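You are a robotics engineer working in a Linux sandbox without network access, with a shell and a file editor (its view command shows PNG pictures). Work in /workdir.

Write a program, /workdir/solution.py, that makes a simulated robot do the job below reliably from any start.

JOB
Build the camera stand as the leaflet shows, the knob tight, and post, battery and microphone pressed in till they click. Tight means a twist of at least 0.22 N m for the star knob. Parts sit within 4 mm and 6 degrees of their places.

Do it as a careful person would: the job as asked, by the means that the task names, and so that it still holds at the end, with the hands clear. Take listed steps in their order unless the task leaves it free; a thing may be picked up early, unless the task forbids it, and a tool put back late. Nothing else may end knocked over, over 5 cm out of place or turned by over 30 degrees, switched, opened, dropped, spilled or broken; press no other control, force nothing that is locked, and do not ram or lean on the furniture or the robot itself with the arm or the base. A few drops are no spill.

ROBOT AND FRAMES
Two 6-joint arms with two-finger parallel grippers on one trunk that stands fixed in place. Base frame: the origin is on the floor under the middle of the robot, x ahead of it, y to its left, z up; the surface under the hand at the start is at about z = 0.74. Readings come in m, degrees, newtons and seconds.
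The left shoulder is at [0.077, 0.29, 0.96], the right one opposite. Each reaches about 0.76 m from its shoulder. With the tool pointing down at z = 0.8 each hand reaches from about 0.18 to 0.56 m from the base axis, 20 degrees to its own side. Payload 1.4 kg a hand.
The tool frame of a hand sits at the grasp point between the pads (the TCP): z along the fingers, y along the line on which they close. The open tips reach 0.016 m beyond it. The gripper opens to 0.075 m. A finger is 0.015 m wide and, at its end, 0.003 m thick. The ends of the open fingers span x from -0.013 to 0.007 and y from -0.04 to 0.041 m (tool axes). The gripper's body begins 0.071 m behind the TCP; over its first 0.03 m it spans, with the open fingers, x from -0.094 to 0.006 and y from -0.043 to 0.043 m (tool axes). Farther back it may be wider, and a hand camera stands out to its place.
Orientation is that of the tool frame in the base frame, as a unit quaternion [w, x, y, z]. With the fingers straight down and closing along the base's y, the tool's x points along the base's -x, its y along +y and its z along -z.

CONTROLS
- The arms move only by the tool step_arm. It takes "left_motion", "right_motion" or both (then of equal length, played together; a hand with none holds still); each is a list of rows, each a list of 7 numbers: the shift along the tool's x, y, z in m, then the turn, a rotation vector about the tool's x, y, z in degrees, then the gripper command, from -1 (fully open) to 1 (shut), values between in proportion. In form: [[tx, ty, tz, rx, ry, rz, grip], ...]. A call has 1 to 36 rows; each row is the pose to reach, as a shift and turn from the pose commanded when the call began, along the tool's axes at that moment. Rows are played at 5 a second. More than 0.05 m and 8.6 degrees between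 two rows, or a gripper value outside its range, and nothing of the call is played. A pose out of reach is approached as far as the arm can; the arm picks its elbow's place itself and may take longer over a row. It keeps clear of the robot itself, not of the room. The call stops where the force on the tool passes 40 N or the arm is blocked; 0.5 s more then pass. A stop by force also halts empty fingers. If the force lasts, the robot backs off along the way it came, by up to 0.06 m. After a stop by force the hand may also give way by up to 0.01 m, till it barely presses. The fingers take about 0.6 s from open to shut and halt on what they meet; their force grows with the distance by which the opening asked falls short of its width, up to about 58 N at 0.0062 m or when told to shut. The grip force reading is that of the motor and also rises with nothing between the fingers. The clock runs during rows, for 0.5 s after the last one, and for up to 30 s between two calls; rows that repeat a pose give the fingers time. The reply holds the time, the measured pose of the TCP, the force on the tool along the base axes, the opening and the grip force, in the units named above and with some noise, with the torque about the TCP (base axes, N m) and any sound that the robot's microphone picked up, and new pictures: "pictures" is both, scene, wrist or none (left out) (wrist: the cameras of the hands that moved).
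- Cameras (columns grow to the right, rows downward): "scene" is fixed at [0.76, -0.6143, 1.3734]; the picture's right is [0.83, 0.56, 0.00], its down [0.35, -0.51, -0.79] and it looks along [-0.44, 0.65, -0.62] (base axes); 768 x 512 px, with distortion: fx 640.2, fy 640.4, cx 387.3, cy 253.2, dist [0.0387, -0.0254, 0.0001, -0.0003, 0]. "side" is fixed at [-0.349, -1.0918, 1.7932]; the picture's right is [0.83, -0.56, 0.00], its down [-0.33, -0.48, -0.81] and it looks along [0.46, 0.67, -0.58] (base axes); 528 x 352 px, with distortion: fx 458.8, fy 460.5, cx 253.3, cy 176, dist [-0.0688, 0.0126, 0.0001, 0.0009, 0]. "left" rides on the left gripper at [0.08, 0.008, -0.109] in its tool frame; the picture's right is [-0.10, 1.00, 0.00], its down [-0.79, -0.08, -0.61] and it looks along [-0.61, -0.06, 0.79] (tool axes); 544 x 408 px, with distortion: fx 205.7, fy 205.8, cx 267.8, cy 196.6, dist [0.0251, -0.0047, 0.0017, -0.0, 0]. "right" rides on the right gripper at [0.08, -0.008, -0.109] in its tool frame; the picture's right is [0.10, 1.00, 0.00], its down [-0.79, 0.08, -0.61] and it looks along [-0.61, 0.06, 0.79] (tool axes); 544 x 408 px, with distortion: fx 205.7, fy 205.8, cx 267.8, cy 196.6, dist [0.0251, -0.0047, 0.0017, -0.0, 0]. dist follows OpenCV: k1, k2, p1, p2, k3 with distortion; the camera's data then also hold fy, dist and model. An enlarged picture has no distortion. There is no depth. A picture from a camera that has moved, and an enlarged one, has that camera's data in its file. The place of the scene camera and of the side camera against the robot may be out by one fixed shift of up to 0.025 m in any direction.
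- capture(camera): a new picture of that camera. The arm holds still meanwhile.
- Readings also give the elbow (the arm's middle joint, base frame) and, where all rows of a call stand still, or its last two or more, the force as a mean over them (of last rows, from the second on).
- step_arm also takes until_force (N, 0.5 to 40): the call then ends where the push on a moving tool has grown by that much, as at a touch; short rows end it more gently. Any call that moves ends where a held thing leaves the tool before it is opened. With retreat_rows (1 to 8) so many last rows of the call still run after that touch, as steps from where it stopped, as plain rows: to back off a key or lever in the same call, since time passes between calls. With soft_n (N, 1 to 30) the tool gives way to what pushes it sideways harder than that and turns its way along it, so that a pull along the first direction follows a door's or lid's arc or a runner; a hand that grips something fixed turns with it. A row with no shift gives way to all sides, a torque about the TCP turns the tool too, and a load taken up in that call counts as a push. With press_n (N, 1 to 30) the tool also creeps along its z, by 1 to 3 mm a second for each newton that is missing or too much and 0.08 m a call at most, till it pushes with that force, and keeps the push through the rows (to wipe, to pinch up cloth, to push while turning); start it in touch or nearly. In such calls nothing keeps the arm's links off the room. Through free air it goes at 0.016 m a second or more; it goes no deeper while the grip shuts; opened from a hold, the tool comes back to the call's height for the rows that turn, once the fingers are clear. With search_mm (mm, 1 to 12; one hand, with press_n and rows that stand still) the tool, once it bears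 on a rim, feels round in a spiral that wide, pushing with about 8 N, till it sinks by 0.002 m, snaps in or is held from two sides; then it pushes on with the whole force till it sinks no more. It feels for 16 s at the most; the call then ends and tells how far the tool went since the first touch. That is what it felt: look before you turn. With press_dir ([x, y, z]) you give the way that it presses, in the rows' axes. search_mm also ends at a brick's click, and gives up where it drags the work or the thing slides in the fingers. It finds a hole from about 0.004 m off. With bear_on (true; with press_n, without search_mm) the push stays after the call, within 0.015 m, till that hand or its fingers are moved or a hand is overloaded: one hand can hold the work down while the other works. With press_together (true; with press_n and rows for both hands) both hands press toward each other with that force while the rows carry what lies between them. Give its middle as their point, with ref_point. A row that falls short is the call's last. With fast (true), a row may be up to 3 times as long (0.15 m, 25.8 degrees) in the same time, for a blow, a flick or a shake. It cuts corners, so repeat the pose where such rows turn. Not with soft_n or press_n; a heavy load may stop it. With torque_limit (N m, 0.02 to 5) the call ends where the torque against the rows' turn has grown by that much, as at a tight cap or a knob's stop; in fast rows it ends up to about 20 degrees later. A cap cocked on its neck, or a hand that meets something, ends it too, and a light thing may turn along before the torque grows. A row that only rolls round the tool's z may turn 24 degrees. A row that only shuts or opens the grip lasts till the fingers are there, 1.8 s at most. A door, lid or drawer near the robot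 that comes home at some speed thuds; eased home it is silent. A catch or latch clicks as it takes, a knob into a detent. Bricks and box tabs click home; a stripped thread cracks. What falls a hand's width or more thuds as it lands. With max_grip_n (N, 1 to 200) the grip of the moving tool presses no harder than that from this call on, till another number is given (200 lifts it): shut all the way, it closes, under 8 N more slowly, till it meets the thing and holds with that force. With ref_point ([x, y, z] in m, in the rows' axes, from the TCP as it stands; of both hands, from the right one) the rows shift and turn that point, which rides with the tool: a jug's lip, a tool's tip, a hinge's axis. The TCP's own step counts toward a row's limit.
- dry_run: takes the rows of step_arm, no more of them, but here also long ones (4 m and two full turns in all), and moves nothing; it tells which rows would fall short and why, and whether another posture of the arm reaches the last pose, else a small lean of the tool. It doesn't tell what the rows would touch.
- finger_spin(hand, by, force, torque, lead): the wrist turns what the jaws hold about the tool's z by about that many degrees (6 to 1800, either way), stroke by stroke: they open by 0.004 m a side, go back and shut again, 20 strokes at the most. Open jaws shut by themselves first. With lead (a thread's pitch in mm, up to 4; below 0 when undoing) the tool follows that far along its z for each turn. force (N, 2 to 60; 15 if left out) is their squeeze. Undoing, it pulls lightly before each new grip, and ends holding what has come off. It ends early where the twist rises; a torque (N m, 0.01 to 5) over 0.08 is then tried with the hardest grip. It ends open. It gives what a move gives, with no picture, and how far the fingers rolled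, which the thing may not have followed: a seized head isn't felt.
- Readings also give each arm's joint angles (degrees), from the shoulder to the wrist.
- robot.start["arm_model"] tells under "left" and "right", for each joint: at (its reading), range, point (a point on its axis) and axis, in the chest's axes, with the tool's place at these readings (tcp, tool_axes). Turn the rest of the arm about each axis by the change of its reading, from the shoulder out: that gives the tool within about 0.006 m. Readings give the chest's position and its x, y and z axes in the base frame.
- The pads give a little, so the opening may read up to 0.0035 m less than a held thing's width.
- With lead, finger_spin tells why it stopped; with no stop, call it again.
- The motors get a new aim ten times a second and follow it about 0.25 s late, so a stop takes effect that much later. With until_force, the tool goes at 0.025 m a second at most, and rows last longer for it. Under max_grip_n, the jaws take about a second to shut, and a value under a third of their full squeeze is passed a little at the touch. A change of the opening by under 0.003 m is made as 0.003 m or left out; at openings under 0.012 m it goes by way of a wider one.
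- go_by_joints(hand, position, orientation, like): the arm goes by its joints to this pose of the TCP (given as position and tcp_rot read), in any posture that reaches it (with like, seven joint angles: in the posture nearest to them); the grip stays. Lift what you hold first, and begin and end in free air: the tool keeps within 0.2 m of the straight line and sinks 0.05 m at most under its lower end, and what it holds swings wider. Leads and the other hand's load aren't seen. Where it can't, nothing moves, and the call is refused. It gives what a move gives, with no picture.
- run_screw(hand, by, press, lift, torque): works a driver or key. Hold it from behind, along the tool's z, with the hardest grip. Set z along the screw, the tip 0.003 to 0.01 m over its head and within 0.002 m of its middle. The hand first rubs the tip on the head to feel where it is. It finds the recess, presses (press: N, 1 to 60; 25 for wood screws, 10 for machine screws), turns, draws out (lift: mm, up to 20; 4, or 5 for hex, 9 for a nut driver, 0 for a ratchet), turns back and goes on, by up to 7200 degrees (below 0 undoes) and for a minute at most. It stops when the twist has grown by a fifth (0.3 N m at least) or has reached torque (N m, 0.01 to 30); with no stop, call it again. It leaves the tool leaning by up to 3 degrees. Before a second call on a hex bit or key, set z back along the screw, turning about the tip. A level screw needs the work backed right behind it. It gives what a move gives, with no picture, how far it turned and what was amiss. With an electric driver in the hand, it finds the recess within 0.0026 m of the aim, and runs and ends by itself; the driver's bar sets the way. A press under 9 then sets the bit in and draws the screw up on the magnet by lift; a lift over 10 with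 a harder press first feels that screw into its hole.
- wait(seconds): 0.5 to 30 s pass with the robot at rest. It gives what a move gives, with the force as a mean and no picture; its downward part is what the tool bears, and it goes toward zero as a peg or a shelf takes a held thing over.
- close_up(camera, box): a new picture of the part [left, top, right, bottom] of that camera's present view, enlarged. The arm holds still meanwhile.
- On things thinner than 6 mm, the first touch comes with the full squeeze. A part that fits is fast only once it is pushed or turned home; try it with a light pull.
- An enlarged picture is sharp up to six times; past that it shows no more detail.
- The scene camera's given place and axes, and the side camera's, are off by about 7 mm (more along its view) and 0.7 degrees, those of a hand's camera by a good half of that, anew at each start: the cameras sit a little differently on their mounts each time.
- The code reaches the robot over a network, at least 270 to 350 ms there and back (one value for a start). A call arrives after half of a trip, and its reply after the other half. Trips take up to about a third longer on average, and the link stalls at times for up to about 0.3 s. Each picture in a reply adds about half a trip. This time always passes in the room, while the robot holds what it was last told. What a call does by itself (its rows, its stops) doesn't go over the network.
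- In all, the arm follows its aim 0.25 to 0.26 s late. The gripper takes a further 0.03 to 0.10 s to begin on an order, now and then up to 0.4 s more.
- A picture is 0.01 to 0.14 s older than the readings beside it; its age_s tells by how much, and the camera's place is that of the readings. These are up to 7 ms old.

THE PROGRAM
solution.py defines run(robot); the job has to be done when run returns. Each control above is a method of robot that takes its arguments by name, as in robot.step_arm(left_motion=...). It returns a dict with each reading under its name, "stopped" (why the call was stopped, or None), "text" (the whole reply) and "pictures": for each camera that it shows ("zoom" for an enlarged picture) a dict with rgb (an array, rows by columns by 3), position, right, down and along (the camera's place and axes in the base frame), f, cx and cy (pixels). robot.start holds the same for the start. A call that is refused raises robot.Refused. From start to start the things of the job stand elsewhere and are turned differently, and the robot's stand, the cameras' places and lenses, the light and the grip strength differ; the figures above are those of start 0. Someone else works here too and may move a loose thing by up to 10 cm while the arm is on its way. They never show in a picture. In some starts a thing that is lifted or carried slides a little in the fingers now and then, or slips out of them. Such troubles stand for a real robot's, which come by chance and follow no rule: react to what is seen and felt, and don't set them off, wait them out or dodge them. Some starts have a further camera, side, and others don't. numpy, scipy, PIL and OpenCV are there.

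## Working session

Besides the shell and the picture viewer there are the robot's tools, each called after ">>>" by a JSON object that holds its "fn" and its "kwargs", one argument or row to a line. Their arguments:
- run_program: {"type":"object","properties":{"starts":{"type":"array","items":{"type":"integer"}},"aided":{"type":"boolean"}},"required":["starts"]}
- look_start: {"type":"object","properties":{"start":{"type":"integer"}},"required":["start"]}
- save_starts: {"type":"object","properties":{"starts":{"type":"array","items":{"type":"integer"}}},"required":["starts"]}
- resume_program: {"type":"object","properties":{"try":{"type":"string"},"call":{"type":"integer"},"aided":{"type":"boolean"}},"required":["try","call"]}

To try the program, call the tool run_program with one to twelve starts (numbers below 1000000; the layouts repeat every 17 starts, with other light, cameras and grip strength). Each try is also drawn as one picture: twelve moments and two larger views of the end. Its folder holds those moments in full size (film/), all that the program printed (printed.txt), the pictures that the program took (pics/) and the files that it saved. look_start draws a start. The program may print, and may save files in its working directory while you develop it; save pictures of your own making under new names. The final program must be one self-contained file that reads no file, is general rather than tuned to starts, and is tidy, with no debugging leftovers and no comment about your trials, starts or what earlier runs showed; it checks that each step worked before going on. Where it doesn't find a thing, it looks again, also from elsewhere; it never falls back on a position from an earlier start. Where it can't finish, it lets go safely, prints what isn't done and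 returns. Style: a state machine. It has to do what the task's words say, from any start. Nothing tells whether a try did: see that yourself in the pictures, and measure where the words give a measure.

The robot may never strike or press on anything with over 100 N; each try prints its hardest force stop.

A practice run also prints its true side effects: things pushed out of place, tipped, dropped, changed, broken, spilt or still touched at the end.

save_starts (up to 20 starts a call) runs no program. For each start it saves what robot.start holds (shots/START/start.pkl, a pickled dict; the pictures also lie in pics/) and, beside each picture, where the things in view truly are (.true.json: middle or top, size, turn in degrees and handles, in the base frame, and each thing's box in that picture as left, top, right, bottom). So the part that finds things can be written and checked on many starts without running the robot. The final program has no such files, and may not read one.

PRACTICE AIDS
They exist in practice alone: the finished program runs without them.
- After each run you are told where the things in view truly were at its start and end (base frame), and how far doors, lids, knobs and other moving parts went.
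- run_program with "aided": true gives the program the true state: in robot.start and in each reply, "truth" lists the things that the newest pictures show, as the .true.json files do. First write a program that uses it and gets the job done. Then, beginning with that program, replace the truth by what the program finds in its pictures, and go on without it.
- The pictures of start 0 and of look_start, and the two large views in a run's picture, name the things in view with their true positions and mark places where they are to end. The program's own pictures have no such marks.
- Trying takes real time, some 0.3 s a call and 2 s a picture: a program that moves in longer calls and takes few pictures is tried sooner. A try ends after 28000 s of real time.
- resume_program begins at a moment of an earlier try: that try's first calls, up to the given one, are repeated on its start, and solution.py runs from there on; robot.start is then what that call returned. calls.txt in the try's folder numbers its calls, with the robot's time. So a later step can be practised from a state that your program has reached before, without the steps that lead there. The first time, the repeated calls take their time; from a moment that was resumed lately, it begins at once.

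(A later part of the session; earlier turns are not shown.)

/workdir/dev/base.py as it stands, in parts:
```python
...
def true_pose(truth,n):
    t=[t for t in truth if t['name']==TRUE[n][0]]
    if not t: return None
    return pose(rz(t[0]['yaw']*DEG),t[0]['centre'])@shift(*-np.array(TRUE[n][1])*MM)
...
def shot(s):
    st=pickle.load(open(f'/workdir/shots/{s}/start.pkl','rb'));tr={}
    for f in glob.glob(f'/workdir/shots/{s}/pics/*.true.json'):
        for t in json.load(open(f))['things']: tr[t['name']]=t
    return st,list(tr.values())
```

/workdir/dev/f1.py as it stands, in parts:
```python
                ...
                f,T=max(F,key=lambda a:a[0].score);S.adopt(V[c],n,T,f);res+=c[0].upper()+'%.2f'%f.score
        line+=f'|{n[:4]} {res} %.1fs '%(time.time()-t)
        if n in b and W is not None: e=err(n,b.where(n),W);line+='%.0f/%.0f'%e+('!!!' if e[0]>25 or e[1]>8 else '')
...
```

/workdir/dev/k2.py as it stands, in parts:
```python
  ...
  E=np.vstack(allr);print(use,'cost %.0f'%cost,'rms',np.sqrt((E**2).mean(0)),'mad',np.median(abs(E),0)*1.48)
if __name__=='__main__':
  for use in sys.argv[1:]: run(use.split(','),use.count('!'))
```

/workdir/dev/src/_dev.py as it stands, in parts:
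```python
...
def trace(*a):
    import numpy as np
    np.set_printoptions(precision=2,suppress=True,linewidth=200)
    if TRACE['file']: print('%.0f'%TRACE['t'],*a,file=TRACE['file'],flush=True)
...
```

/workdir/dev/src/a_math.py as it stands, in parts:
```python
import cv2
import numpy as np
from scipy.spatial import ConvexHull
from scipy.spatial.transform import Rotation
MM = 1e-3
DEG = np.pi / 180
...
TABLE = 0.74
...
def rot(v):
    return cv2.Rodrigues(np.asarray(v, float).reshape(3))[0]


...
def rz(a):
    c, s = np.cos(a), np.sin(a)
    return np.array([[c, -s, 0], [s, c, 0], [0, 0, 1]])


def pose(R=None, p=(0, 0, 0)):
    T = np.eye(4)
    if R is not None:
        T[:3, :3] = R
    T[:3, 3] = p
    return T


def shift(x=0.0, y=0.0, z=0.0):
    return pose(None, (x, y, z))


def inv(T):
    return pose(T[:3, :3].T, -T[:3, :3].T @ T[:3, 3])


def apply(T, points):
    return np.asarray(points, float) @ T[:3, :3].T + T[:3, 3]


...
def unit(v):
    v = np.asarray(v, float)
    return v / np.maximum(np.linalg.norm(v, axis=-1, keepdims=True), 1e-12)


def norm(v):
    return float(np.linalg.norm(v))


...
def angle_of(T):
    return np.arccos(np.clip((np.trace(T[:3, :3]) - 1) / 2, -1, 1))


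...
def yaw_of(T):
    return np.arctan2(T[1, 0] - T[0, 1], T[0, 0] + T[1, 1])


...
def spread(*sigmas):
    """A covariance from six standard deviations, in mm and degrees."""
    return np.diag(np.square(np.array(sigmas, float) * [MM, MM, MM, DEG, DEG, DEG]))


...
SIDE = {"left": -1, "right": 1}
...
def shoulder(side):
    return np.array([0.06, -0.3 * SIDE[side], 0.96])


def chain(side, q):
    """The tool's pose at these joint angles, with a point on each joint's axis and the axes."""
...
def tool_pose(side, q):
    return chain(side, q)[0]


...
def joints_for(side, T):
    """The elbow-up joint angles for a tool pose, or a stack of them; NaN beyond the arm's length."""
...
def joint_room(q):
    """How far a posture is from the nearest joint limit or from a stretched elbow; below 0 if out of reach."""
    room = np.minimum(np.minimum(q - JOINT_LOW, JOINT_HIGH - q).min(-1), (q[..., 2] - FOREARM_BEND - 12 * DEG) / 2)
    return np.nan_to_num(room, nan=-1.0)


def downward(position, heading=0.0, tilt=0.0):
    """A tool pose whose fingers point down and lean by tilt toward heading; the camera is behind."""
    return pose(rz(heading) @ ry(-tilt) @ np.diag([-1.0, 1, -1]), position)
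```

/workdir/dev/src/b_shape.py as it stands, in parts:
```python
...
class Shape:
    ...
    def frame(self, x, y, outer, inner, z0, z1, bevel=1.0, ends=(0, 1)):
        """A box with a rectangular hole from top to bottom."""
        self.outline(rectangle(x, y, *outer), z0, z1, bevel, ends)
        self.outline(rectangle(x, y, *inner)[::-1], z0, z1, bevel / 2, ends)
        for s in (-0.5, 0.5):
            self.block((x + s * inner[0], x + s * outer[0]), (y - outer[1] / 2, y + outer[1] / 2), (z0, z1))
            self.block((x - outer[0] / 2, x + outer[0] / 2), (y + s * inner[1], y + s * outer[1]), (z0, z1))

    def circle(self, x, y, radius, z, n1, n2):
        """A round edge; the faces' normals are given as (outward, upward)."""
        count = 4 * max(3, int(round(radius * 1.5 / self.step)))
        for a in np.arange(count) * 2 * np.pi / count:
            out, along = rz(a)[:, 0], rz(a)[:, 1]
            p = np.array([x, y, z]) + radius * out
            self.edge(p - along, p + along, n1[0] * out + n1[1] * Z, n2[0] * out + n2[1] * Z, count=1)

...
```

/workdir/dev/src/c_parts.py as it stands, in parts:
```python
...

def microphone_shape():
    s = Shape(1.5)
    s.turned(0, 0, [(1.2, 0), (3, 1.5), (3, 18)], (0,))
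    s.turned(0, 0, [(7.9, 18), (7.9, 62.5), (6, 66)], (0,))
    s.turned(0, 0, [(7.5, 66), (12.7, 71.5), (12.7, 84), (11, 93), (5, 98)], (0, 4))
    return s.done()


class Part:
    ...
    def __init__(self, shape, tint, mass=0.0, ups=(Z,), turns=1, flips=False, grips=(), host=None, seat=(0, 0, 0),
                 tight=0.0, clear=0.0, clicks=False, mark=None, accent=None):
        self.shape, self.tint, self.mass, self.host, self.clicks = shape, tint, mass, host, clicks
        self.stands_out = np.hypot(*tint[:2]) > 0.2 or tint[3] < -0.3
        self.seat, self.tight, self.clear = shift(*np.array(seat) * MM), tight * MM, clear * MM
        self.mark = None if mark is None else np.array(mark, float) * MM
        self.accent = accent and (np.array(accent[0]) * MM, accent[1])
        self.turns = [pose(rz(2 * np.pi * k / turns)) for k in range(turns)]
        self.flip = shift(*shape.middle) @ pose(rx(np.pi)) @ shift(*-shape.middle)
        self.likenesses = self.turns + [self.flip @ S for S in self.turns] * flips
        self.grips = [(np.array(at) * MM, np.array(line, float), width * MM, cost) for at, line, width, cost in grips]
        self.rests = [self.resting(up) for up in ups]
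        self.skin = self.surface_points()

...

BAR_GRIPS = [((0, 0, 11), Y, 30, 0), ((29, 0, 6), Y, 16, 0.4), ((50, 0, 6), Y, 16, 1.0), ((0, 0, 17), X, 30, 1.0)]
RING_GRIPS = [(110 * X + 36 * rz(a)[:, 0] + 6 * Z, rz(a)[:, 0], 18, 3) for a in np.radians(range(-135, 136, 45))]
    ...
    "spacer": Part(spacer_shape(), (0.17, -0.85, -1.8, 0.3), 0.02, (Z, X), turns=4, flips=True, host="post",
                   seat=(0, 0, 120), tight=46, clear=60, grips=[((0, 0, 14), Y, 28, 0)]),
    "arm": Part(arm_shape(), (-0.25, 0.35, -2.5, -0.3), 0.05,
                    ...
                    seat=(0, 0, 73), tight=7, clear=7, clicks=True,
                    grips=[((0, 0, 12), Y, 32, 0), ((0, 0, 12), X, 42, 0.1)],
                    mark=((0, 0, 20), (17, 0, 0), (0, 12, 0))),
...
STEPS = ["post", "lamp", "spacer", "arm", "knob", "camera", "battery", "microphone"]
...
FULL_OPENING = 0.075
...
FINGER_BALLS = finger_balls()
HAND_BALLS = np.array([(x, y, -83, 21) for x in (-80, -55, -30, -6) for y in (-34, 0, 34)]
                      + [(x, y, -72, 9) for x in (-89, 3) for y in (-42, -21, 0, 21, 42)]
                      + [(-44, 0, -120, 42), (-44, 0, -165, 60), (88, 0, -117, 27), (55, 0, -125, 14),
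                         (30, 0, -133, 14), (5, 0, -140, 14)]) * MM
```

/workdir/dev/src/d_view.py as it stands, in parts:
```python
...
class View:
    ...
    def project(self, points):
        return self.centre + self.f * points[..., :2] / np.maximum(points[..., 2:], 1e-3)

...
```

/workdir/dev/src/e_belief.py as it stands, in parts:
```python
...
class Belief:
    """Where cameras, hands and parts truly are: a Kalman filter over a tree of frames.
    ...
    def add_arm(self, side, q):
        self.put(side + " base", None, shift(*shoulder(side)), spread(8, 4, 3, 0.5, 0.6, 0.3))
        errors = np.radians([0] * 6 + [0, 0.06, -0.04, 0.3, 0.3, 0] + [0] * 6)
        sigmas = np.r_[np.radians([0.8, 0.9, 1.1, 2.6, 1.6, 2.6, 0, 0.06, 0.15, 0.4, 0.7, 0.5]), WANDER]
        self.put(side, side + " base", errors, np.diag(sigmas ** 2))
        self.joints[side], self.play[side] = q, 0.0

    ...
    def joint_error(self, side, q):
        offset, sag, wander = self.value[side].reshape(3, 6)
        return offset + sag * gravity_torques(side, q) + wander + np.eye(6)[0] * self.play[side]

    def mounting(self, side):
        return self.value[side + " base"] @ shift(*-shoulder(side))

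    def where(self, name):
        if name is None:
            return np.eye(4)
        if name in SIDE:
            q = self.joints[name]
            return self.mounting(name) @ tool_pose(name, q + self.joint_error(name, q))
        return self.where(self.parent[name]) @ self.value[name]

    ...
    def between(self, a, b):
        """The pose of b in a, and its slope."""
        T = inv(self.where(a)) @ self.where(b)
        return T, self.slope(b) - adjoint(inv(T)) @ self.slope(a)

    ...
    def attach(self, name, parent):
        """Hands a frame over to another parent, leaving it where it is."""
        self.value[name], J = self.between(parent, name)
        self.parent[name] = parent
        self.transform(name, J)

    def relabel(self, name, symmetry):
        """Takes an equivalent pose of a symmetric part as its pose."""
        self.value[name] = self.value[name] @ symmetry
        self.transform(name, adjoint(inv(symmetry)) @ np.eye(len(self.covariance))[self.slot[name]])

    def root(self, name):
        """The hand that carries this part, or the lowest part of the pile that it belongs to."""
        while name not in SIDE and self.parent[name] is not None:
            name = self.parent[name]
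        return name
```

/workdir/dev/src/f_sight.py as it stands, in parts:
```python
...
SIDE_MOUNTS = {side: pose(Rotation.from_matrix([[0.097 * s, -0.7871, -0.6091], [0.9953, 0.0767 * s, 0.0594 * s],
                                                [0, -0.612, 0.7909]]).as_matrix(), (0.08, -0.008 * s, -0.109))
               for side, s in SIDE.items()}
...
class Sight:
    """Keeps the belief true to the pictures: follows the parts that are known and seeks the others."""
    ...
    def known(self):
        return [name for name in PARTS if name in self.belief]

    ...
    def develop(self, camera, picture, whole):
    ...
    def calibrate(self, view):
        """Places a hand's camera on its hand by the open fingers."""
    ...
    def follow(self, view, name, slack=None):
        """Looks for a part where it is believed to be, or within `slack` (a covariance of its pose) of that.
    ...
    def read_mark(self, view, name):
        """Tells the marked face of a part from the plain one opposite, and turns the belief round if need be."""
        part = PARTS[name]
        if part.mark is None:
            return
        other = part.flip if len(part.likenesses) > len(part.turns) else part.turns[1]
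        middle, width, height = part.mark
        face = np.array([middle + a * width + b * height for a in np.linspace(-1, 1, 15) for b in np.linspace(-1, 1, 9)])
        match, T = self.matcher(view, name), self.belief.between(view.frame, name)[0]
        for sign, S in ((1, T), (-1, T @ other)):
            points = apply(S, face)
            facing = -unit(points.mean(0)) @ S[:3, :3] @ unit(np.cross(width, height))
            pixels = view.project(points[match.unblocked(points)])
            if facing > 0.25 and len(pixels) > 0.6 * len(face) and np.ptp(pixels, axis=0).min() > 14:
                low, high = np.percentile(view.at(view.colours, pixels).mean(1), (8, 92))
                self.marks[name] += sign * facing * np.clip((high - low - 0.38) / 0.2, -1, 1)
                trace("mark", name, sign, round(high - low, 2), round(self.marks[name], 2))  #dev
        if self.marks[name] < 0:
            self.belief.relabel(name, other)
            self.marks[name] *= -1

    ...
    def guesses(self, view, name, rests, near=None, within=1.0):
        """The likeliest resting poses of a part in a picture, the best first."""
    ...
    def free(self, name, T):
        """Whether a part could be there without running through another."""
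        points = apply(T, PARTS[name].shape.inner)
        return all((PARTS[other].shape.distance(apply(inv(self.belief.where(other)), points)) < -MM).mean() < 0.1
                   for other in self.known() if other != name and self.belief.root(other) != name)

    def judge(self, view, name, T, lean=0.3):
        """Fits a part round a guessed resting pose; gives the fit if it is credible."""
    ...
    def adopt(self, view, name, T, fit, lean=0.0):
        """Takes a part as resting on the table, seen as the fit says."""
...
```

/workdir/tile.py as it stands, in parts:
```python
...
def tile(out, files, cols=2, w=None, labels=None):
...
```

```bash
cd /workdir/dev && cat > src/g_plan.py <<'E'


# ---------------------------------------------------------------- planning

PARKED = {side: downward((0.29, -0.25 * s, 1.03), 15 * DEG * s, 30 * DEG) for side, s in SIDE.items()}
ROBOT_ZONE = [(x, y) for x in (0.0, 0.3) for y in (-0.33, 0.33)]
SPARE_OPENING, BACK_OFF, LIFT, HOVER = 15 * MM, 40 * MM, 14 * MM, 9 * MM
REGRASP_COST = 3.0


def other(side):
    return "left" if side == "right" else "right"


def finger_points(opening):
    """Balls that fill both fingers, in the tool's frame."""
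    one = FINGER_BALLS + [0, opening / 2, 0, 0]
    return np.vstack([one, one * [1, -1, 1, 1]])


def placed_balls(T, balls):
    return np.c_[apply(T, balls[:, :3]), balls[:, 3]]


def link_balls(joints):
    """Balls along the forearm and the wrist."""
    shares = np.linspace(0, 1, 6)[:, None]
    return np.vstack([np.c_[joints[2] + shares * (joints[3] - joints[2]), np.full(6, 0.042)],
                      np.r_[(joints[3] + joints[4]) / 2, 0.05]])


def route_length(side, a, b):
    A, B = tool_pose(side, a), tool_pose(side, b)
    return norm(A[:3, 3] - B[:3, 3]) + 0.12 * norm(b - a)


class Room:
    """What one arm, with whatever it holds, has to keep clear of.

    Beyond the ground that the kit was laid out on, the arm stays above a slope, for other things stand there.
    """

    def __init__(self, belief, openings, ground, side):
        self.side, self.mounting = side, belief.mounting(side)
        self.error = belief.joint_error(side, belief.joints[side])
        self.things = {name: (PARTS[name].shape, inv(belief.where(name)), apply(belief.where(name), PARTS[name].shape.middle))
                       for name in PARTS if name in belief and belief.root(name) != side}
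        mate = other(side)
        joints = apply(belief.mounting(mate), chain(mate, belief.joints[mate])[1])
        balls = np.vstack([HAND_BALLS, finger_points(openings[mate])[::9]])
        self.mate = np.vstack([placed_balls(belief.where(mate), balls), link_balls(joints)])
        self.fence = ConvexHull(np.vstack([ground, ROBOT_ZONE])).equations
        self.wall = max(0.42, ground[:, 1].max() + 0.1)

    def joints(self, T):
        return joints_for(self.side, inv(self.mounting) @ T) - self.error

    def tool(self, q):
        return self.mounting @ tool_pose(self.side, q + self.error)

    def strain(self, T):
        """How awkward these tool poses are; infinite out of reach."""
        q = self.joints(T)
        room, tilt = joint_room(q), np.arccos(np.clip(-T[..., 2, 2], -1, 1))
        cost = (0.35 * (tilt / (30 * DEG)) ** 2 + (np.maximum(14 * DEG - room, 0) / (12 * DEG)) ** 2
                + 0.15 * (q[..., 5] / (90 * DEG)) ** 2)
        return np.where(room > 2 * DEG, cost, np.inf)

    def gap_to_things(self, balls, skip=()):
        gap = 0.05
        for name, (shape, back, middle) in self.things.items():
            near = np.linalg.norm(balls[:, :3] - middle, axis=1) - balls[:, 3] < shape.radius + gap
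            if name not in skip and near.any():
                gap = min(gap, (shape.distance(apply(back, balls[near, :3])) - balls[near, 3]).min())
        return gap

    def gaps(self, q, opening, load=None, skip=()):
        """The free space round the arm and its load (points in the tool's frame): to things, and to the table."""
        T, joints, _ = chain(self.side, q + self.error)
        T, joints = self.mounting @ T, apply(self.mounting, joints)
        hand = np.vstack([finger_points(opening), HAND_BALLS + [0, 0, 0, 3 * MM]]
                         + ([] if load is None else [np.c_[load, np.zeros(len(load))]]))
        hand = placed_balls(T, hand)
        balls = np.vstack([hand, link_balls(joints)])
        x, y, z, radius = balls.T
        beyond = (balls[:, :2] @ self.fence[:, :2].T + self.fence[:, 2]).max(1)
        slope = (0.04 + 0.45 * (z - TABLE) - radius - beyond).min()
        trunk = np.minimum(np.maximum(hand[:, 0] - 0.16, hand[:, 2] - 0.92),
                           np.hypot(hand[:, 0] - 0.05, hand[:, 1]) - 0.06) - hand[:, 3]
        coarse = np.vstack([balls[radius > 8 * MM], balls[::7]])
        mate = (np.linalg.norm(coarse[:, None, :3] - self.mate[:, :3], axis=2) - coarse[:, 3:] - self.mate[:, 3]).min()
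        bounds = min(slope - 0.02, self.wall - (y + radius).max(), trunk.min(), mate - 0.015)
        return min(self.gap_to_things(balls, skip), bounds + 0.03 if bounds > 0 else bounds), (z - radius).min() - TABLE

    def squeeze(self, poses, opening, skip=()):
        """The drawback of passing through these tool poses in close quarters; infinite if something is in the way."""
        worst = 0.0
        for T in poses:
            q = self.joints(T)
            if joint_room(q) < 1.5 * DEG:
                return np.inf
            things, table = self.gaps(q, opening, None, skip)
            if things < 1.0 * MM or table < 0.5 * MM:
                return np.inf
            worst = max(worst, 0.8 * (1 - things / (7 * MM)), 0.3 * (1 - table / (3 * MM)))
        return worst

    def route(self, start, goal, opening, load=None):
        """Postures that lead from one to another with room to spare, or None."""
        side = self.side
        ends = [(self.tool(q), *self.gaps(q, opening, load)) for q in (start, goal)]

        def roomy(q):
            T, (things, table) = self.tool(q), self.gaps(q, opening, load)
            away = [norm(T[:3, 3] - E[:3, 3]) + 0.03 * angle_of(inv(E) @ T) for E, _, _ in ends]
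            return (things >= min([0.025] + [end[1] - 1.5 * MM + 0.15 * d for end, d in zip(ends, away)])
                    and table >= min([0.09] + [end[2] - 1.5 * MM + 0.35 * d for end, d in zip(ends, away)]))

        def passable(a, b):
            count = int(route_length(side, a, b) / 0.016) + 2
            return all(roomy(a + (b - a) * share) for share in sorted(np.linspace(0, 1, count), key=lambda s: abs(s - 0.5)))

        nodes = [start, goal, self.joints(PARKED[side])]
        for T in (ends[0][0], ends[1][0], self.tool((start + goal) / 2)):
            inward = unit((shoulder(side) - T[:3, 3]) * [1, 1, 0])
            moved = [shift(*(up * Z + back * inward)) @ T for up, back in (
                (0.04, 0), (0.09, 0), (0.06, 0.05), (0.13, 0.05), (0.13, 0.12), (0.21, 0.08), (0.21, 0.17), (0.3, 0.2))]
            moved += [T @ shift(z=-back) for back in (0.04, 0.09, 0.15)]
            nodes += [q for q in self.joints(np.array(moved)) if joint_room(q) > 2 * DEG]
        nodes = np.array(nodes[:2] + [q for q in nodes[2:] if roomy(q)])
        places = np.array([self.tool(q)[:3, 3] for q in nodes])
        lengths = (np.linalg.norm(places[:, None] - places, axis=2)
                   + 0.12 * np.linalg.norm(nodes[:, None] - nodes, axis=2) + 0.03)
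        checked = set()
        for _ in range(150):
            total, before = dijkstra(lengths, indices=0, return_predecessors=True)
            if not np.isfinite(total[1]):
                break
            path = [1]
            while path[0] != 0:
                path.insert(0, before[path[0]])
            for a, b in zip(path, path[1:]):
                if (a, b) not in checked and not passable(nodes[a], nodes[b]):
                    lengths[a, b] = lengths[b, a] = np.inf
                    break
                checked.add((a, b))
            else:
                return list(nodes[path[1:]])
        return None

    def viewpoints(self, target, opening, turned=0.0):
        """Postures from which the hand's camera sees a point well, the best first."""
        heading = np.arctan2(*(target - shoulder(self.side))[1::-1])
        sight, poses, costs = np.array([-0.3, 0, 0.954]), [], []
        for turn, tilt, distance in product(np.radians([-70, -35, 0, 35, 70]), np.radians([-12, 3, 18, 33, 48]),
                                            (0.24, 0.31, 0.39, 0.47)):
            T = downward(target, heading + turn, tilt)
            poses.append(T @ shift(*-(SIDE_MOUNTS[self.side][:3, 3] + distance * sight)))
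            costs.append(7 * distance + 0.8 * tilt + 1.2 * abs(turn - turned))
        poses = np.array(poses)
        costs = np.array(costs) + self.strain(poses)
        for k in np.argsort(costs)[:np.isfinite(costs).sum()]:
            q = self.joints(poses[k])
            things, table = self.gaps(q, opening)
            if things > 0.03 and table > 0.1:
                yield q


class Grasps:
    """All the ways to hold a part: tool poses in its frame, with the width between the pads and a drawback."""

    def __init__(self, part):
        found = []
        for (place, line, width, cost), sign, (depth, drawback) in product(
                part.grips, (-1, 1), ((3 * MM, 0.0), (8 * MM, 0.15), (11.5 * MM, 0.45))):
            y = sign * line
            balls = np.vstack([finger_points(width + 2 * MM), HAND_BALLS + [0, 0, 0, 2 * MM]])
            for pitch in np.arange(48) * 7.5 * DEG:
                z = rot(y * pitch) @ -Z
                x = np.cross(y, z)
                G = pose(np.array([x, y, z]).T, place - depth * z + (12 * MM - depth) / 3 * x)
                if (any((rest @ S @ G)[2, 2] < -0.3 for rest in part.rests for S in part.likenesses[:4])
                        and (part.shape.distance(apply(G, balls[:, :3])) > balls[:, 3] - MM).all()):
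                    found += [np.r_[(S @ G).ravel(), width, cost + drawback] for S in part.likenesses]
        found = np.array(found)
        found = found[np.unique(np.round(found[:, :16], 4) + 0.0, axis=0, return_index=True)[1]]
        self.poses, self.widths, self.costs = found[:, :16].reshape(-1, 4, 4), found[:, 16], found[:, 17]
        self.openings = np.minimum(self.widths + SPARE_OPENING, FULL_OPENING)

    def suit(self, T):
        """Which of them come from above and keep the fingers off the table, for the part at this pose."""
        tools = T @ self.poses
        tips = np.array([(7, 0, 15, 1), (-5, 0, 15, 1), (-17, 0, 0, 1)]) * [MM, MM, MM, 1]
        lowest = (tools[:, 2] @ tips.T).min(1) - np.abs(tools[:, 2, 1]) * self.openings / 2
        return (tools[:, 2, 2] < -0.35) & (np.abs(tools[:, 2, 1]) < 0.2) & (lowest > TABLE + 0.8 * MM)


class Plan:
    """One carry of a part: by which hand, how held, and where to (a likeness of its seat, or a spot on the table)."""

    def __init__(self, side, grasp, width, likeness=None, spot=None):
        self.side, self.grasp, self.width, self.likeness, self.spot = side, grasp, width, likeness, spot
        self.opening = min(width + SPARE_OPENING, FULL_OPENING)


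class Planner:
    """Chooses hands and grasps, with stops on the table where one grasp cannot serve from pick to seat."""

    def __init__(self, belief, openings):
        self.belief, self.openings = belief, openings
        self.ground, self.grasps, self.banned = np.array([(0.3, -0.1), (0.3, 0.1), (0.4, 0.0)]), {}, []

    def note_ground(self):
        """Takes the ground under the parts found so far as table that is free of other things."""
        points = np.vstack([self.ground] + [apply(self.belief.where(name), PARTS[name].shape.corners)[:, :2]
                                            for name in PARTS if name in self.belief and self.belief.parent[name] is None])
        self.ground = points[ConvexHull(points).vertices]

    def room(self, side):
        return Room(self.belief, self.openings, self.ground, side)

    def seat(self, name):
        return self.belief.where(PARTS[name].host) @ PARTS[name].seat

    def seat_strain(self, room, name, tools):
        above = shift(z=PARTS[name].clear + HOVER) @ tools
        return 0.8 * (room.strain(tools) + room.strain(above))

    def seat_squeeze(self, room, name, tool, opening):
        rise = PARTS[name].clear + HOVER
        return room.squeeze([tool, shift(z=rise / 2) @ tool, shift(z=rise) @ tool, tool @ shift(z=-BACK_OFF / 2),
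                             tool @ shift(z=-BACK_OFF)], opening, [name])

    def pick_squeeze(self, room, name, tool, opening, lift=LIFT):
        return room.squeeze([tool, shift(z=lift) @ tool, tool @ shift(z=-BACK_OFF / 2), tool @ shift(z=-BACK_OFF)],
                            opening, [name])

    def lift_for(self, name):
        """How far a part has to rise to come free of what it stands in."""
        parent = self.belief.parent[name]
        return LIFT + (0 if parent is None else 26 * MM if parent == "block" else PARTS[name].clear)

    def spots(self, name, rest, room):
        """Poses on free, known table for a part in this resting pose, each with a drawback for close neighbours."""
        part, edges = PARTS[name], ConvexHull(self.ground).equations
        skin = apply(rest, part.skin[::len(part.skin) // 40 + 1])
        period = 2 * np.pi / (len(part.turns) if abs(rest[2, 2]) > 0.9 else 1)
        found = []
        for x, y in product(np.arange(0.25, 0.6, 0.045), np.arange(-0.33, 0.34, 0.055)):
            place = np.array([x, y, TABLE])
            if (edges @ [x, y, 1]).max() < -0.015 and room.gap_to_things(np.array([[x, y, TABLE + 0.01, 0]]), [name]) > 0.02:
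                for yaw in np.arange(0, period - 0.01, 22.5 * DEG):
                    points = apply(pose(rz(yaw), place), skin)
                    if (points[:, :2] @ edges[:, :2].T + edges[:, 2]).max() < 0:
                        gap = room.gap_to_things(np.c_[points, np.zeros(len(points))], [name])
                        if gap > 0.012:
                            found.append((pose(rz(yaw), place) @ rest, max(0.0, 1 - gap / 0.035)))
        keep = np.random.default_rng(0).permutation(len(found))[:220]
        return [found[k] for k in keep]

    def plan(self, name, held_by=None, width=None):
        """The next carry of a part that lies somewhere or is held already; None if there is no way."""
        part, here = PARTS[name], self.belief.where(name)
        if name not in self.grasps:
            self.grasps[name] = Grasps(part)
        grasps, rooms = self.grasps[name], {side: self.room(side) for side in SIDE}
        pickable = grasps.suit(here) & (held_by is None)
        restable = [grasps.suit(shift(z=TABLE) @ rest) for rest in part.rests]
        useful = np.flatnonzero(pickable | np.any(restable, 0))
        sides = np.repeat(list(SIDE), len(useful))
        useful = np.tile(useful, 2)
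        poses, widths, costs = grasps.poses[useful], grasps.widths[useful], grasps.costs[useful]
        pickable, restable = pickable[useful], [r[useful] for r in restable]
        if held_by:
            sides, poses = np.append(sides, held_by), np.concatenate([poses, [self.belief.between(name, held_by)[0]]])
            widths, costs, pickable = np.append(widths, width), np.append(costs, 0), np.append(pickable, False)
            restable = [np.append(r, (rest @ poses[-1])[2, 2] < -0.3 and abs((rest @ poses[-1])[2, 1]) < 0.3)
                        for r, rest in zip(restable, part.rests)]
        openings, goals = np.minimum(widths + SPARE_OPENING, FULL_OPENING), self.seat(name) @ np.array(part.goals)
        picking, seating = np.full(len(poses), np.inf), np.full((len(poses), len(goals)), np.inf)
        for side, room in rooms.items():
            mine = (sides == side) & pickable
            picking[mine] = 0.6 * room.strain(here @ poses[mine]) + costs[mine]
            mine = (sides == side) & (costs < 3) & (poses[:, 2, 2] * 1.0 != 2)
            seating[mine] = self.seat_strain(room, name, goals @ poses[mine, None])
        for banned_name, side, tool in self.banned:
            if banned_name == name:
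                picking[(sides == side) & (np.abs(here @ poses - tool).max((1, 2)) < 0.2)] += 2.5
        if held_by:
            picking[-1] = 0.0
        search = Search(self, name, rooms, sides, poses, openings, costs, picking, seating, goals, bool(held_by))
        best = search.best()
        if best is None or best[0] > REGRASP_COST + 2.5:
            for rest, suits in zip(part.rests, restable):
                search.add_spots(self.spots(name, rest, rooms["left"]), suits)
                best = search.best()
                if best is not None:
                    break
        if best is None:
            return None
        cost, k, goal, spot = best
        trace("plan", name, sides[k], round(cost, 2), "spot" if spot is not None else "seat", "w", widths[k], "at", poses[k][:3, 3] * 1e3, "tilt", round(np.degrees(np.arccos(-(here @ poses[k])[2, 2]))), round(np.degrees(np.arccos(-((goals[goal] if spot is None else spot) @ poses[k])[2, 2]))), "" if spot is None else spot[:3, 3])  #dev
        return Plan(str(sides[k]), poses[k], widths[k], None if goal is None else part.goals[goal], spot)


class Search:
    """The cheapest chain of carries. Costs start from reach alone; close quarters are checked on the best chain only."""

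    def __init__(self, planner, name, rooms, sides, poses, openings, costs, picking, seating, goals, held):
        self.planner, self.name, self.rooms, self.sides, self.poses = planner, name, rooms, sides, poses
        self.openings, self.costs, self.picking, self.seating, self.goals = openings, costs, picking, seating, goals
        self.spots, self.resting = [], np.zeros((len(poses), 0), np.float32)
        self.checked = {("pick", len(poses) - 1)} if held else set()

    def add_spots(self, spots, suits):
        resting = np.full((len(self.poses), len(spots)), np.inf, np.float32)
        for side, room in self.rooms.items():
            mine = (self.sides == side) & suits
            for j, (T, drawback) in enumerate(spots):
                resting[mine, j] = 0.6 * room.strain(T @ self.poses[mine]) + drawback / 2
        self.spots += [T for T, _ in spots]
        self.resting = np.hstack([self.resting, resting])

    def check(self, table, index, key, squeeze):
        """Adds the cost of close quarters to an entry, once; True if that changed little."""
        if key in self.checked:
            return True
        self.checked.add(key)
        added = squeeze()
        table[index] += added
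        return added < 0.05

    def best(self):
        """(cost, grasp, goal or None, spot or None) of the first carry of the cheapest chain."""
        planner, name = self.planner, self.name
        here, lift = planner.belief.where(name), planner.lift_for(name)
        live = np.flatnonzero(np.isfinite(self.resting).any(1))
        for _ in range(600):
            onward, from_spot = [self.seating.min(1)], []
            for _ in range(3 if self.spots else 0):
                totals = self.resting[live] + (self.costs + onward[-1])[live, None].astype(np.float32)
                from_spot.append((totals.min(0), live[totals.argmin(0)]))
                stopping = np.full(len(self.poses), np.inf)
                stopping[live] = (self.resting[live] + from_spot[-1][0]).min(1) + REGRASP_COST
                onward.append(np.minimum(onward[0], stopping))
                if np.isfinite(self.picking + onward[-1]).any():
                    break
            k = first = int(np.argmin(self.picking + onward[-1]))
            cost = self.picking[k] + onward[-1][k]
            if not np.isfinite(cost):
                return None
            sound = self.check(self.picking, k, ("pick", k), lambda: planner.pick_squeeze(
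                self.rooms[self.sides[k]], name, here @ self.poses[k], self.openings[k], lift))
            stops, level = [], len(from_spot)
            while onward[level][k] < onward[0][k]:
                level -= 1
                j = int(np.argmin(self.resting[k] + from_spot[level][0]))
                stops.append(self.spots[j])
                for k in (k, from_spot[level][1][j]):
                    sound &= self.check(self.resting, (k, j), ("rest", k, j), lambda: planner.pick_squeeze(
                        self.rooms[self.sides[k]], name, self.spots[j] @ self.poses[k], self.openings[k]))
            goal = int(np.argmin(self.seating[k]))
            sound &= self.check(self.seating, (k, goal), ("seat", k, goal), lambda: planner.seat_squeeze(
                self.rooms[self.sides[k]], name, self.goals[goal] @ self.poses[k], self.openings[k]))
            if sound:
                return (cost, first, None, stops[0]) if stops else (cost, first, goal, None)
        return None
E
python3 - <<'E'
s=open('src/g_plan.py').read().replace(" & (poses[:, 2, 2] * 1.0 != 2)","");open('src/g_plan.py','w').write(s)
s=open('src/a_math.py').read().replace("import cv2\nimport numpy as np\n","from itertools import product\n\nimport cv2\nimport numpy as np\nfrom scipy.sparse.csgraph import dijkstra\n");open('src/a_math.py','w').write(s)
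s=open('src/c_parts.py').read()
s=s.replace('''        self.grips = [(np''','''        self.goals = [S for S in self.likenesses if mark is None or norm(apply(S, self.mark[0]) - self.mark[0]) < MM]
        self.grips = [(np''')
s=s.replace("grips=[((0, 0, 12), Y, 32, 0), ((0, 0, 12), X, 42, 0.1)],","grips=[((0, 0, z), *across, (z - 13) / 15) for z in (13, 15.5, 18) for across in ((Y, 32), (X, 42))],")
s=s.replace("BAR_GRIPS = [((0, 0, 11), Y, 30, 0), ","BAR_GRIPS = [((0, 0, 11), Y, 30, 0), ((0, 0, 15), Y, 30, 0.2), ")
s=s.replace("grips=[((0, 0, 14), Y, 28, 0)]","grips=[((0, 0, 14), Y, 28, 0), ((0, 0, 19), Y, 28, 0.15)]")
open('src/c_parts.py','w').write(s)
s=open('src/f_sight.py').read().replace("other = part.flip if","reverse = part.flip if").replace("(-1, T @ other)","(-1, T @ reverse)").replace("relabel(name, other)","relabel(name, reverse)").replace("PARTS[other].shape.distance(apply(inv(self.belief.where(other))","PARTS[thing].shape.distance(apply(inv(self.belief.where(thing))").replace("for other in self.known() if other != name and self.belief.root(other) != name","for thing in self.known() if thing != name and self.belief.root(thing) != name");open('src/f_sight.py','w').write(s)
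E
cat > p1.py <<'E'
from base import *
def world(s):
    st,tr=shot(s);b=Belief()
    for h in SIDE: b.add_arm(h,joints_for(h,PARKED[h]))
    for s2 in range(s%17,51,17):
      tr=shot(s2)[1]
      for n in PARTS:
        W=true_pose(tr,n)
        if W is None or n in b: continue
        if n=='microphone':
            t=[t for t in tr if t['name']=='microphone'][0];R=PARTS[n].rests[0];ax=R[:3,2]
            W=pose(rz(t['yaw']*DEG+MICOFF-np.arctan2(ax[1],ax[0])),(0,0,TABLE))@R;W[:2,3]+=(np.array(t['centre'])-apply(W,(0,0,0.049)))[:2]
        b.put(n,None,W,spread(1,1,1,1,1,1))
    P=Planner(b,{h:.075 for h in SIDE});P.note_ground();b.attach('post','block');return b,P
MICOFF=float(os.environ.get('MO',90))*DEG
if __name__=='__main__':
  G={}
  for s in map(int,sys.argv[1].split(',')):
    b,P=world(s);P.grasps=G;line=f'{s}';
    if len(sys.argv)>2: TRACE['file']=sys.stdout
    for n in STEPS:
        t=time.time();line+=f' |{n[:4]}'
        for _ in range(4):
            p=P.plan(n)
            if p is None: line+=' NONE';break
            tl=lambda T:round(np.degrees(np.arccos(-T[2,2])))
            A=b.where(n)@p.grasp;W=p.spot if p.spot is not None else P.seat(n)@p.likeness;B=W@p.grasp
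            line+=f' {p.side[0].upper()}{tl(A)}>{tl(B)}'+('s' if p.spot is not None else '')
            rm=P.room(p.side);r1=rm.route(b.joints[p.side],rm.joints(A@shift(z=-BACK_OFF)),p.opening)
            up=P.lift_for(n);rm.things.pop(n);load=apply(inv(p.grasp),PARTS[n].skin)
            r2=rm.route(rm.joints(shift(z=up)@A),rm.joints(shift(z=LIFT if p.spot is not None else PARTS[n].clear+HOVER)@B),p.width,load)
            b.put(n,None,W,spread(1,1,1,1,1,1));rm=P.room(p.side);r3=rm.route(rm.joints(B@shift(z=-BACK_OFF)),b.joints[p.side],p.opening)
            line+='('+''.join('X' if r is None else str(len(r)) for r in (r1,r2,r3))+')'
            if p.spot is None: break
        b.put(n,None,P.seat(n),spread(1,1,1,1,1,1));line+=' %.0fs'%(time.time()-t)
    print(line,flush=True)
E
python3 - <<'E'
from base import *
class R: pass
for h in SIDE: print(np.degrees(joints_for(h,PARKED[h])))
for s in (17,18,27):
    st,tr=shot(s);rb=R();rb.start=st;b=Belief()
    for h in SIDE: b.add_arm(h,np.radians(np.delete(st[h+'_joint angles'],2)))
    S=Sight(rb,b,{h:.075 for h in SIDE});V={c:S.develop(c,p,True) for c,p in st['pictures'].items()}
    g=S.guesses(V['left'],'microphone',PARTS['microphone'].rests[:1])[0];print(np.degrees(np.arctan2(g[1,2],g[0,2])),[t['yaw'] for t in tr if t['name']=='microphone'])
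E
export OMP_NUM_THREADS=1 OPENBLAS_NUM_THREADS=1; timeout 500 python3 p1.py 0 v
```

```text
[ 11.62 -24.95 114.77  60.22  88.31  -2.93]
[ 11.62 -24.95 114.77  60.22  88.31  -2.93]
-139.66224327137135 [-16.0]
-164.20769781682588 [81.0]
-0.5713341804622509 [122.0]
0 plan post left 0.26 seat w 0.016 at [ -0.    -3.67 127.12] tilt 15 15 
0 plan spacer left 0.51 seat w 0.028 at [ 3.67  0.   21.12] tilt 15 15 
0 plan arm right 2.16 seat w 0.03 at [ 1.83  0.   18.9 ] tilt 23 23 
0 plan knob left 0.6 seat w 0.033 at [-3.92  0.   21.62] tilt 22 22 
0 plan camera right 0.65 seat w 0.046 at [ 0.78 -0.   63.07] tilt 15 15 
0 |post L15>15(X3X) 1s |lamp NONE 1s |spac L15>15(13X) 1s |arm R23>23(241) 1s |knob L22>22(131) 1s |came R15>15(121) 1s |batt NONE 3s |micr NONE 2s
```

```bash
cd /workdir/dev && cat > p2.py <<'E'
from p1 import *
b,P=world(0)
for h in SIDE:
    rm=P.room(h);print(h,rm.gaps(b.joints[h],.075))
p=P.plan('post');rm=P.room(p.side);A=b.where('post')@p.grasp
for d in (0,.02,.04,.06,.08,.1,.13): print(d,np.array(rm.gaps(rm.joints(A@shift(z=-d)),p.opening))*1e3,np.degrees(joint_room(rm.joints(A@shift(z=-d)))))
for n in STEPS:
    if n in('lamp','battery','microphone'):
        g=P.grasps[n]=Grasps(PARTS[n]);here=b.where(n);su=g.suit(here);print(n,len(g.poses),su.sum(),[g.suit(shift(z=TABLE)@r).sum() for r in PARTS[n].rests])
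        for h in SIDE:
            rm=P.room(h);pk=rm.strain(here@g.poses[su]);st=P.seat_strain(rm,n,(P.seat(n)@np.array(PARTS[n].goals))@g.poses[su,None])
            print(h,'pick',np.isfinite(pk).sum(),'seat',np.isfinite(st.min(1)).sum(),'both',np.isfinite(pk+st.min(1)).sum())
            ok=[k for k in np.flatnonzero(np.isfinite(pk))[::3] if np.isfinite(P.pick_squeeze(rm,n,here@g.poses[su][k],g.openings[su][k]))]
            ok2=[k for k in np.flatnonzero(np.isfinite(st.min(1)))[::3] if np.isfinite(P.seat_squeeze(rm,n,P.seat(n)@PARTS[n].goals[st[k].argmin()]@g.poses[su][k],g.openings[su][k]))]
            print('  free picks',len(ok),'free seats',len(ok2))
        print('spots',len(P.spots(n,PARTS[n].rests[0],rm)))
    b.put(n,None,P.seat(n),spread(1,1,1,1,1,1))
E
export OMP_NUM_THREADS=1 OPENBLAS_NUM_THREADS=1; python3 p2.py
```

```text
left (0.05, np.float64(0.27371532948869914))
right (0.05, np.float64(0.27371532948869914))
0 [  6.7  118.27] 16.91744194597762
0.02 [  7.5  137.59] 15.9504572383314
0.04 [  7.5  156.91] 14.68768826034283
0.06 [  7.5  176.22] 13.079329334404596
0.08 [ 21.54 195.54] 11.038889863050967
0.1 [ 37.24 214.86] 6.81854984573591
0.13 [ 50.   243.84] -2.8290318752532424
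lamp 1045 198 [np.int64(198), np.int64(216)]
left pick 0 seat 30 both 0
  free picks 0 free seats 9
right pick 1 seat 65 both 1
  free picks 0 free seats 20
spots 31
battery 3456 648 [np.int64(672), np.int64(684), np.int64(636)]
left pick 8 seat 132 both 8
  free picks 0 free seats 12
right pick 118 seat 460 both 118
  free picks 0 free seats 129
spots 211
microphone 6912 144 [np.int64(144)]
left pick 122 seat 32 both 32
  free picks 27 free seats 0
right pick 33 seat 52 both 0
  free picks 6 free seats 0
spots 220
```

```bash
cd /workdir/dev && python3 - <<'E'
s=open('src/g_plan.py').read()
s=s.replace("((3 * MM, 0.0), (8 * MM, 0.15), (11.5 * MM, 0.45))):","GRIP_DEPTHS):")
s=s.replace("REGRASP_COST = 3.0\n","REGRASP_COST = 3.0\nGRIP_DEPTHS = ((3 * MM, 0.0), (8 * MM, 0.15), (11.5 * MM, 0.45), (14.5 * MM, 1.0))\n")
s=s.replace("        bounds = min(slope","        self.why = dict(slope=slope - .02, wall=self.wall - (y + radius).max(), trunk=trunk.min(), mate=mate - .015, table=(z - radius).min() - TABLE, **{n: self.gap_to_things(balls, [m for m in self.things if m != n]) for n in self.things if n not in skip}) if TRACE.get('why') else None  #dev\n        bounds = min(slope")
s=s.replace("            if joint_room(q) < 1.5 * DEG:\n","            self.why = dict(reach=-1)  #dev\n            if joint_room(q) < 1.5 * DEG:\n")
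open('src/g_plan.py','w').write(s)
E
cat > p2.py <<'E'
from p1 import *
from collections import Counter
b,P=world(int(sys.argv[1]));TRACE['why']=1
for n in STEPS:
    if n in sys.argv[2]:
        g=P.grasps[n]=Grasps(PARTS[n]);here=b.where(n);su=g.suit(here);print(n,len(g.poses),su.sum(),(here[:3,3]*1e3).round(),round(yaw_of(here)/DEG))
        for h in SIDE:
            rm=P.room(h);pk=rm.strain(here@g.poses[su]);st=P.seat_strain(rm,n,(P.seat(n)@np.array(PARTS[n].goals))@g.poses[su,None])
            why=lambda c:'ok' if np.isfinite(c) else min(rm.why,key=rm.why.get)
            print(h,'pick',Counter(why(P.pick_squeeze(rm,n,here@g.poses[su][k],g.openings[su][k])) for k in np.flatnonzero(np.isfinite(pk))[::2]),
              'seat',Counter(why(P.seat_squeeze(rm,n,P.seat(n)@PARTS[n].goals[st[k].argmin()]@g.poses[su][k],g.openings[su][k])) for k in np.flatnonzero(np.isfinite(st.min(1)))[::2]))
    b.put(n,None,P.seat(n),spread(1,1,1,1,1,1))
E
export OMP_NUM_THREADS=1 OPENBLAS_NUM_THREADS=1; python3 p2.py 0 lamp,battery,microphone
```

```text
lamp 1531 458 [624.  20. 740.] -113
left pick Counter({'ok': 2, 'knob': 1, 'table': 1}) seat Counter({'ok': 32, 'post': 5})
right pick Counter({'ok': 8, 'plate': 3, 'reach': 1, 'post': 1, 'table': 1}) seat Counter({'ok': 83, 'post': 5, 'reach': 1})
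battery 4608 980 [ 591. -193.  740.] 155
left pick Counter({'lamp': 6}) seat Counter({'mate': 51, 'knob': 29, 'ok': 27})
right pick Counter({'slope': 47, 'lamp': 36, 'arm': 7, 'camera': 3}) seat Counter({'ok': 289, 'reach': 45, 'camera': 15})
microphone 9288 234 [242. 126. 747.] -106
left pick Counter({'ok': 63, 'trunk': 18, 'table': 13, 'slope': 1, 'reach': 1}) seat Counter({'table': 12, 'arm': 8, 'lamp': 5})
right pick Counter({'ok': 13, 'table': 9, 'mate': 5, 'trunk': 2}) seat Counter({'slope': 17, 'camera': 11, 'table': 7, 'lamp': 4, 'plate': 2, 'knob': 1, 'arm': 1, 'post': 1})
```

```bash
cd /workdir/dev && cat > v1.py <<'E'
from base import *
class R: pass
ims=[]
for s,cam in ((21,'scene'),(26,'scene'),(24,'scene'),(31,'scene')):
    st,tr=shot(s);rb=R();rb.start=st;b=Belief()
    for h in SIDE: b.add_arm(h,np.radians(np.delete(st[h+'_joint angles'],2)))
    S=Sight(rb,b,{h:.075 for h in SIDE});V={c:S.develop(c,p,True) for c,p in st['pictures'].items()}
    for h in SIDE: S.calibrate(V[h])
    for m in ('plate','lamp','arm','camera'):
        for c in('scene','left','right'):
            if m in b: S.follow(V[c],m);continue
            g=S.guesses(V[c],m,PARTS[m].rests[:1]);F=[(S.judge(V[c],m,T),T) for T in g];F=[f for f in F if f[0]]
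            if F: f,T=max(F,key=lambda a:a[0].score);S.adopt(V[c],m,T,f)
    v=V[cam];im=cv2.resize(np.ascontiguousarray((255*(v.rgb/255.)**.5).astype(np.uint8)),None,fx=2,fy=2,interpolation=cv2.INTER_CUBIC);E=inv(b.where(cam));px=[]
    for h in SIDE:
        B=np.vstack([placed_balls(b.where(h),HAND_BALLS),link_balls(apply(b.mounting(h),chain(h,b.joints[h]+b.joint_error(h,b.joints[h]))[1]))])
        for x in B[B[:,3]>.012]:
            p=apply(E,x[:3]);u=v.project(p)*2;cv2.circle(im,tuple(map(int,u)),int(2*v.f*x[3]/p[2]),(0,255,0) if h=='left' else (255,60,60),1,cv2.LINE_AA)
        px.append(v.project(apply(E@b.where(h),(-.03,0,-.12)))*2)
    c=np.mean(px,0).astype(int);x0=int(np.clip(c[0]-380,0,im.shape[1]-760));y0=int(np.clip(c[1]-250,0,im.shape[0]-500));ims.append(im[y0:y0+500,x0:x0+760])
cv2.imwrite('../view/v.png',np.vstack([np.hstack(ims[:2]),np.hstack(ims[2:])])[:,:,::-1])
E
export OMP_NUM_THREADS=1 OPENBLAS_NUM_THREADS=1; python3 v1.py
```

```text
(no output)
```

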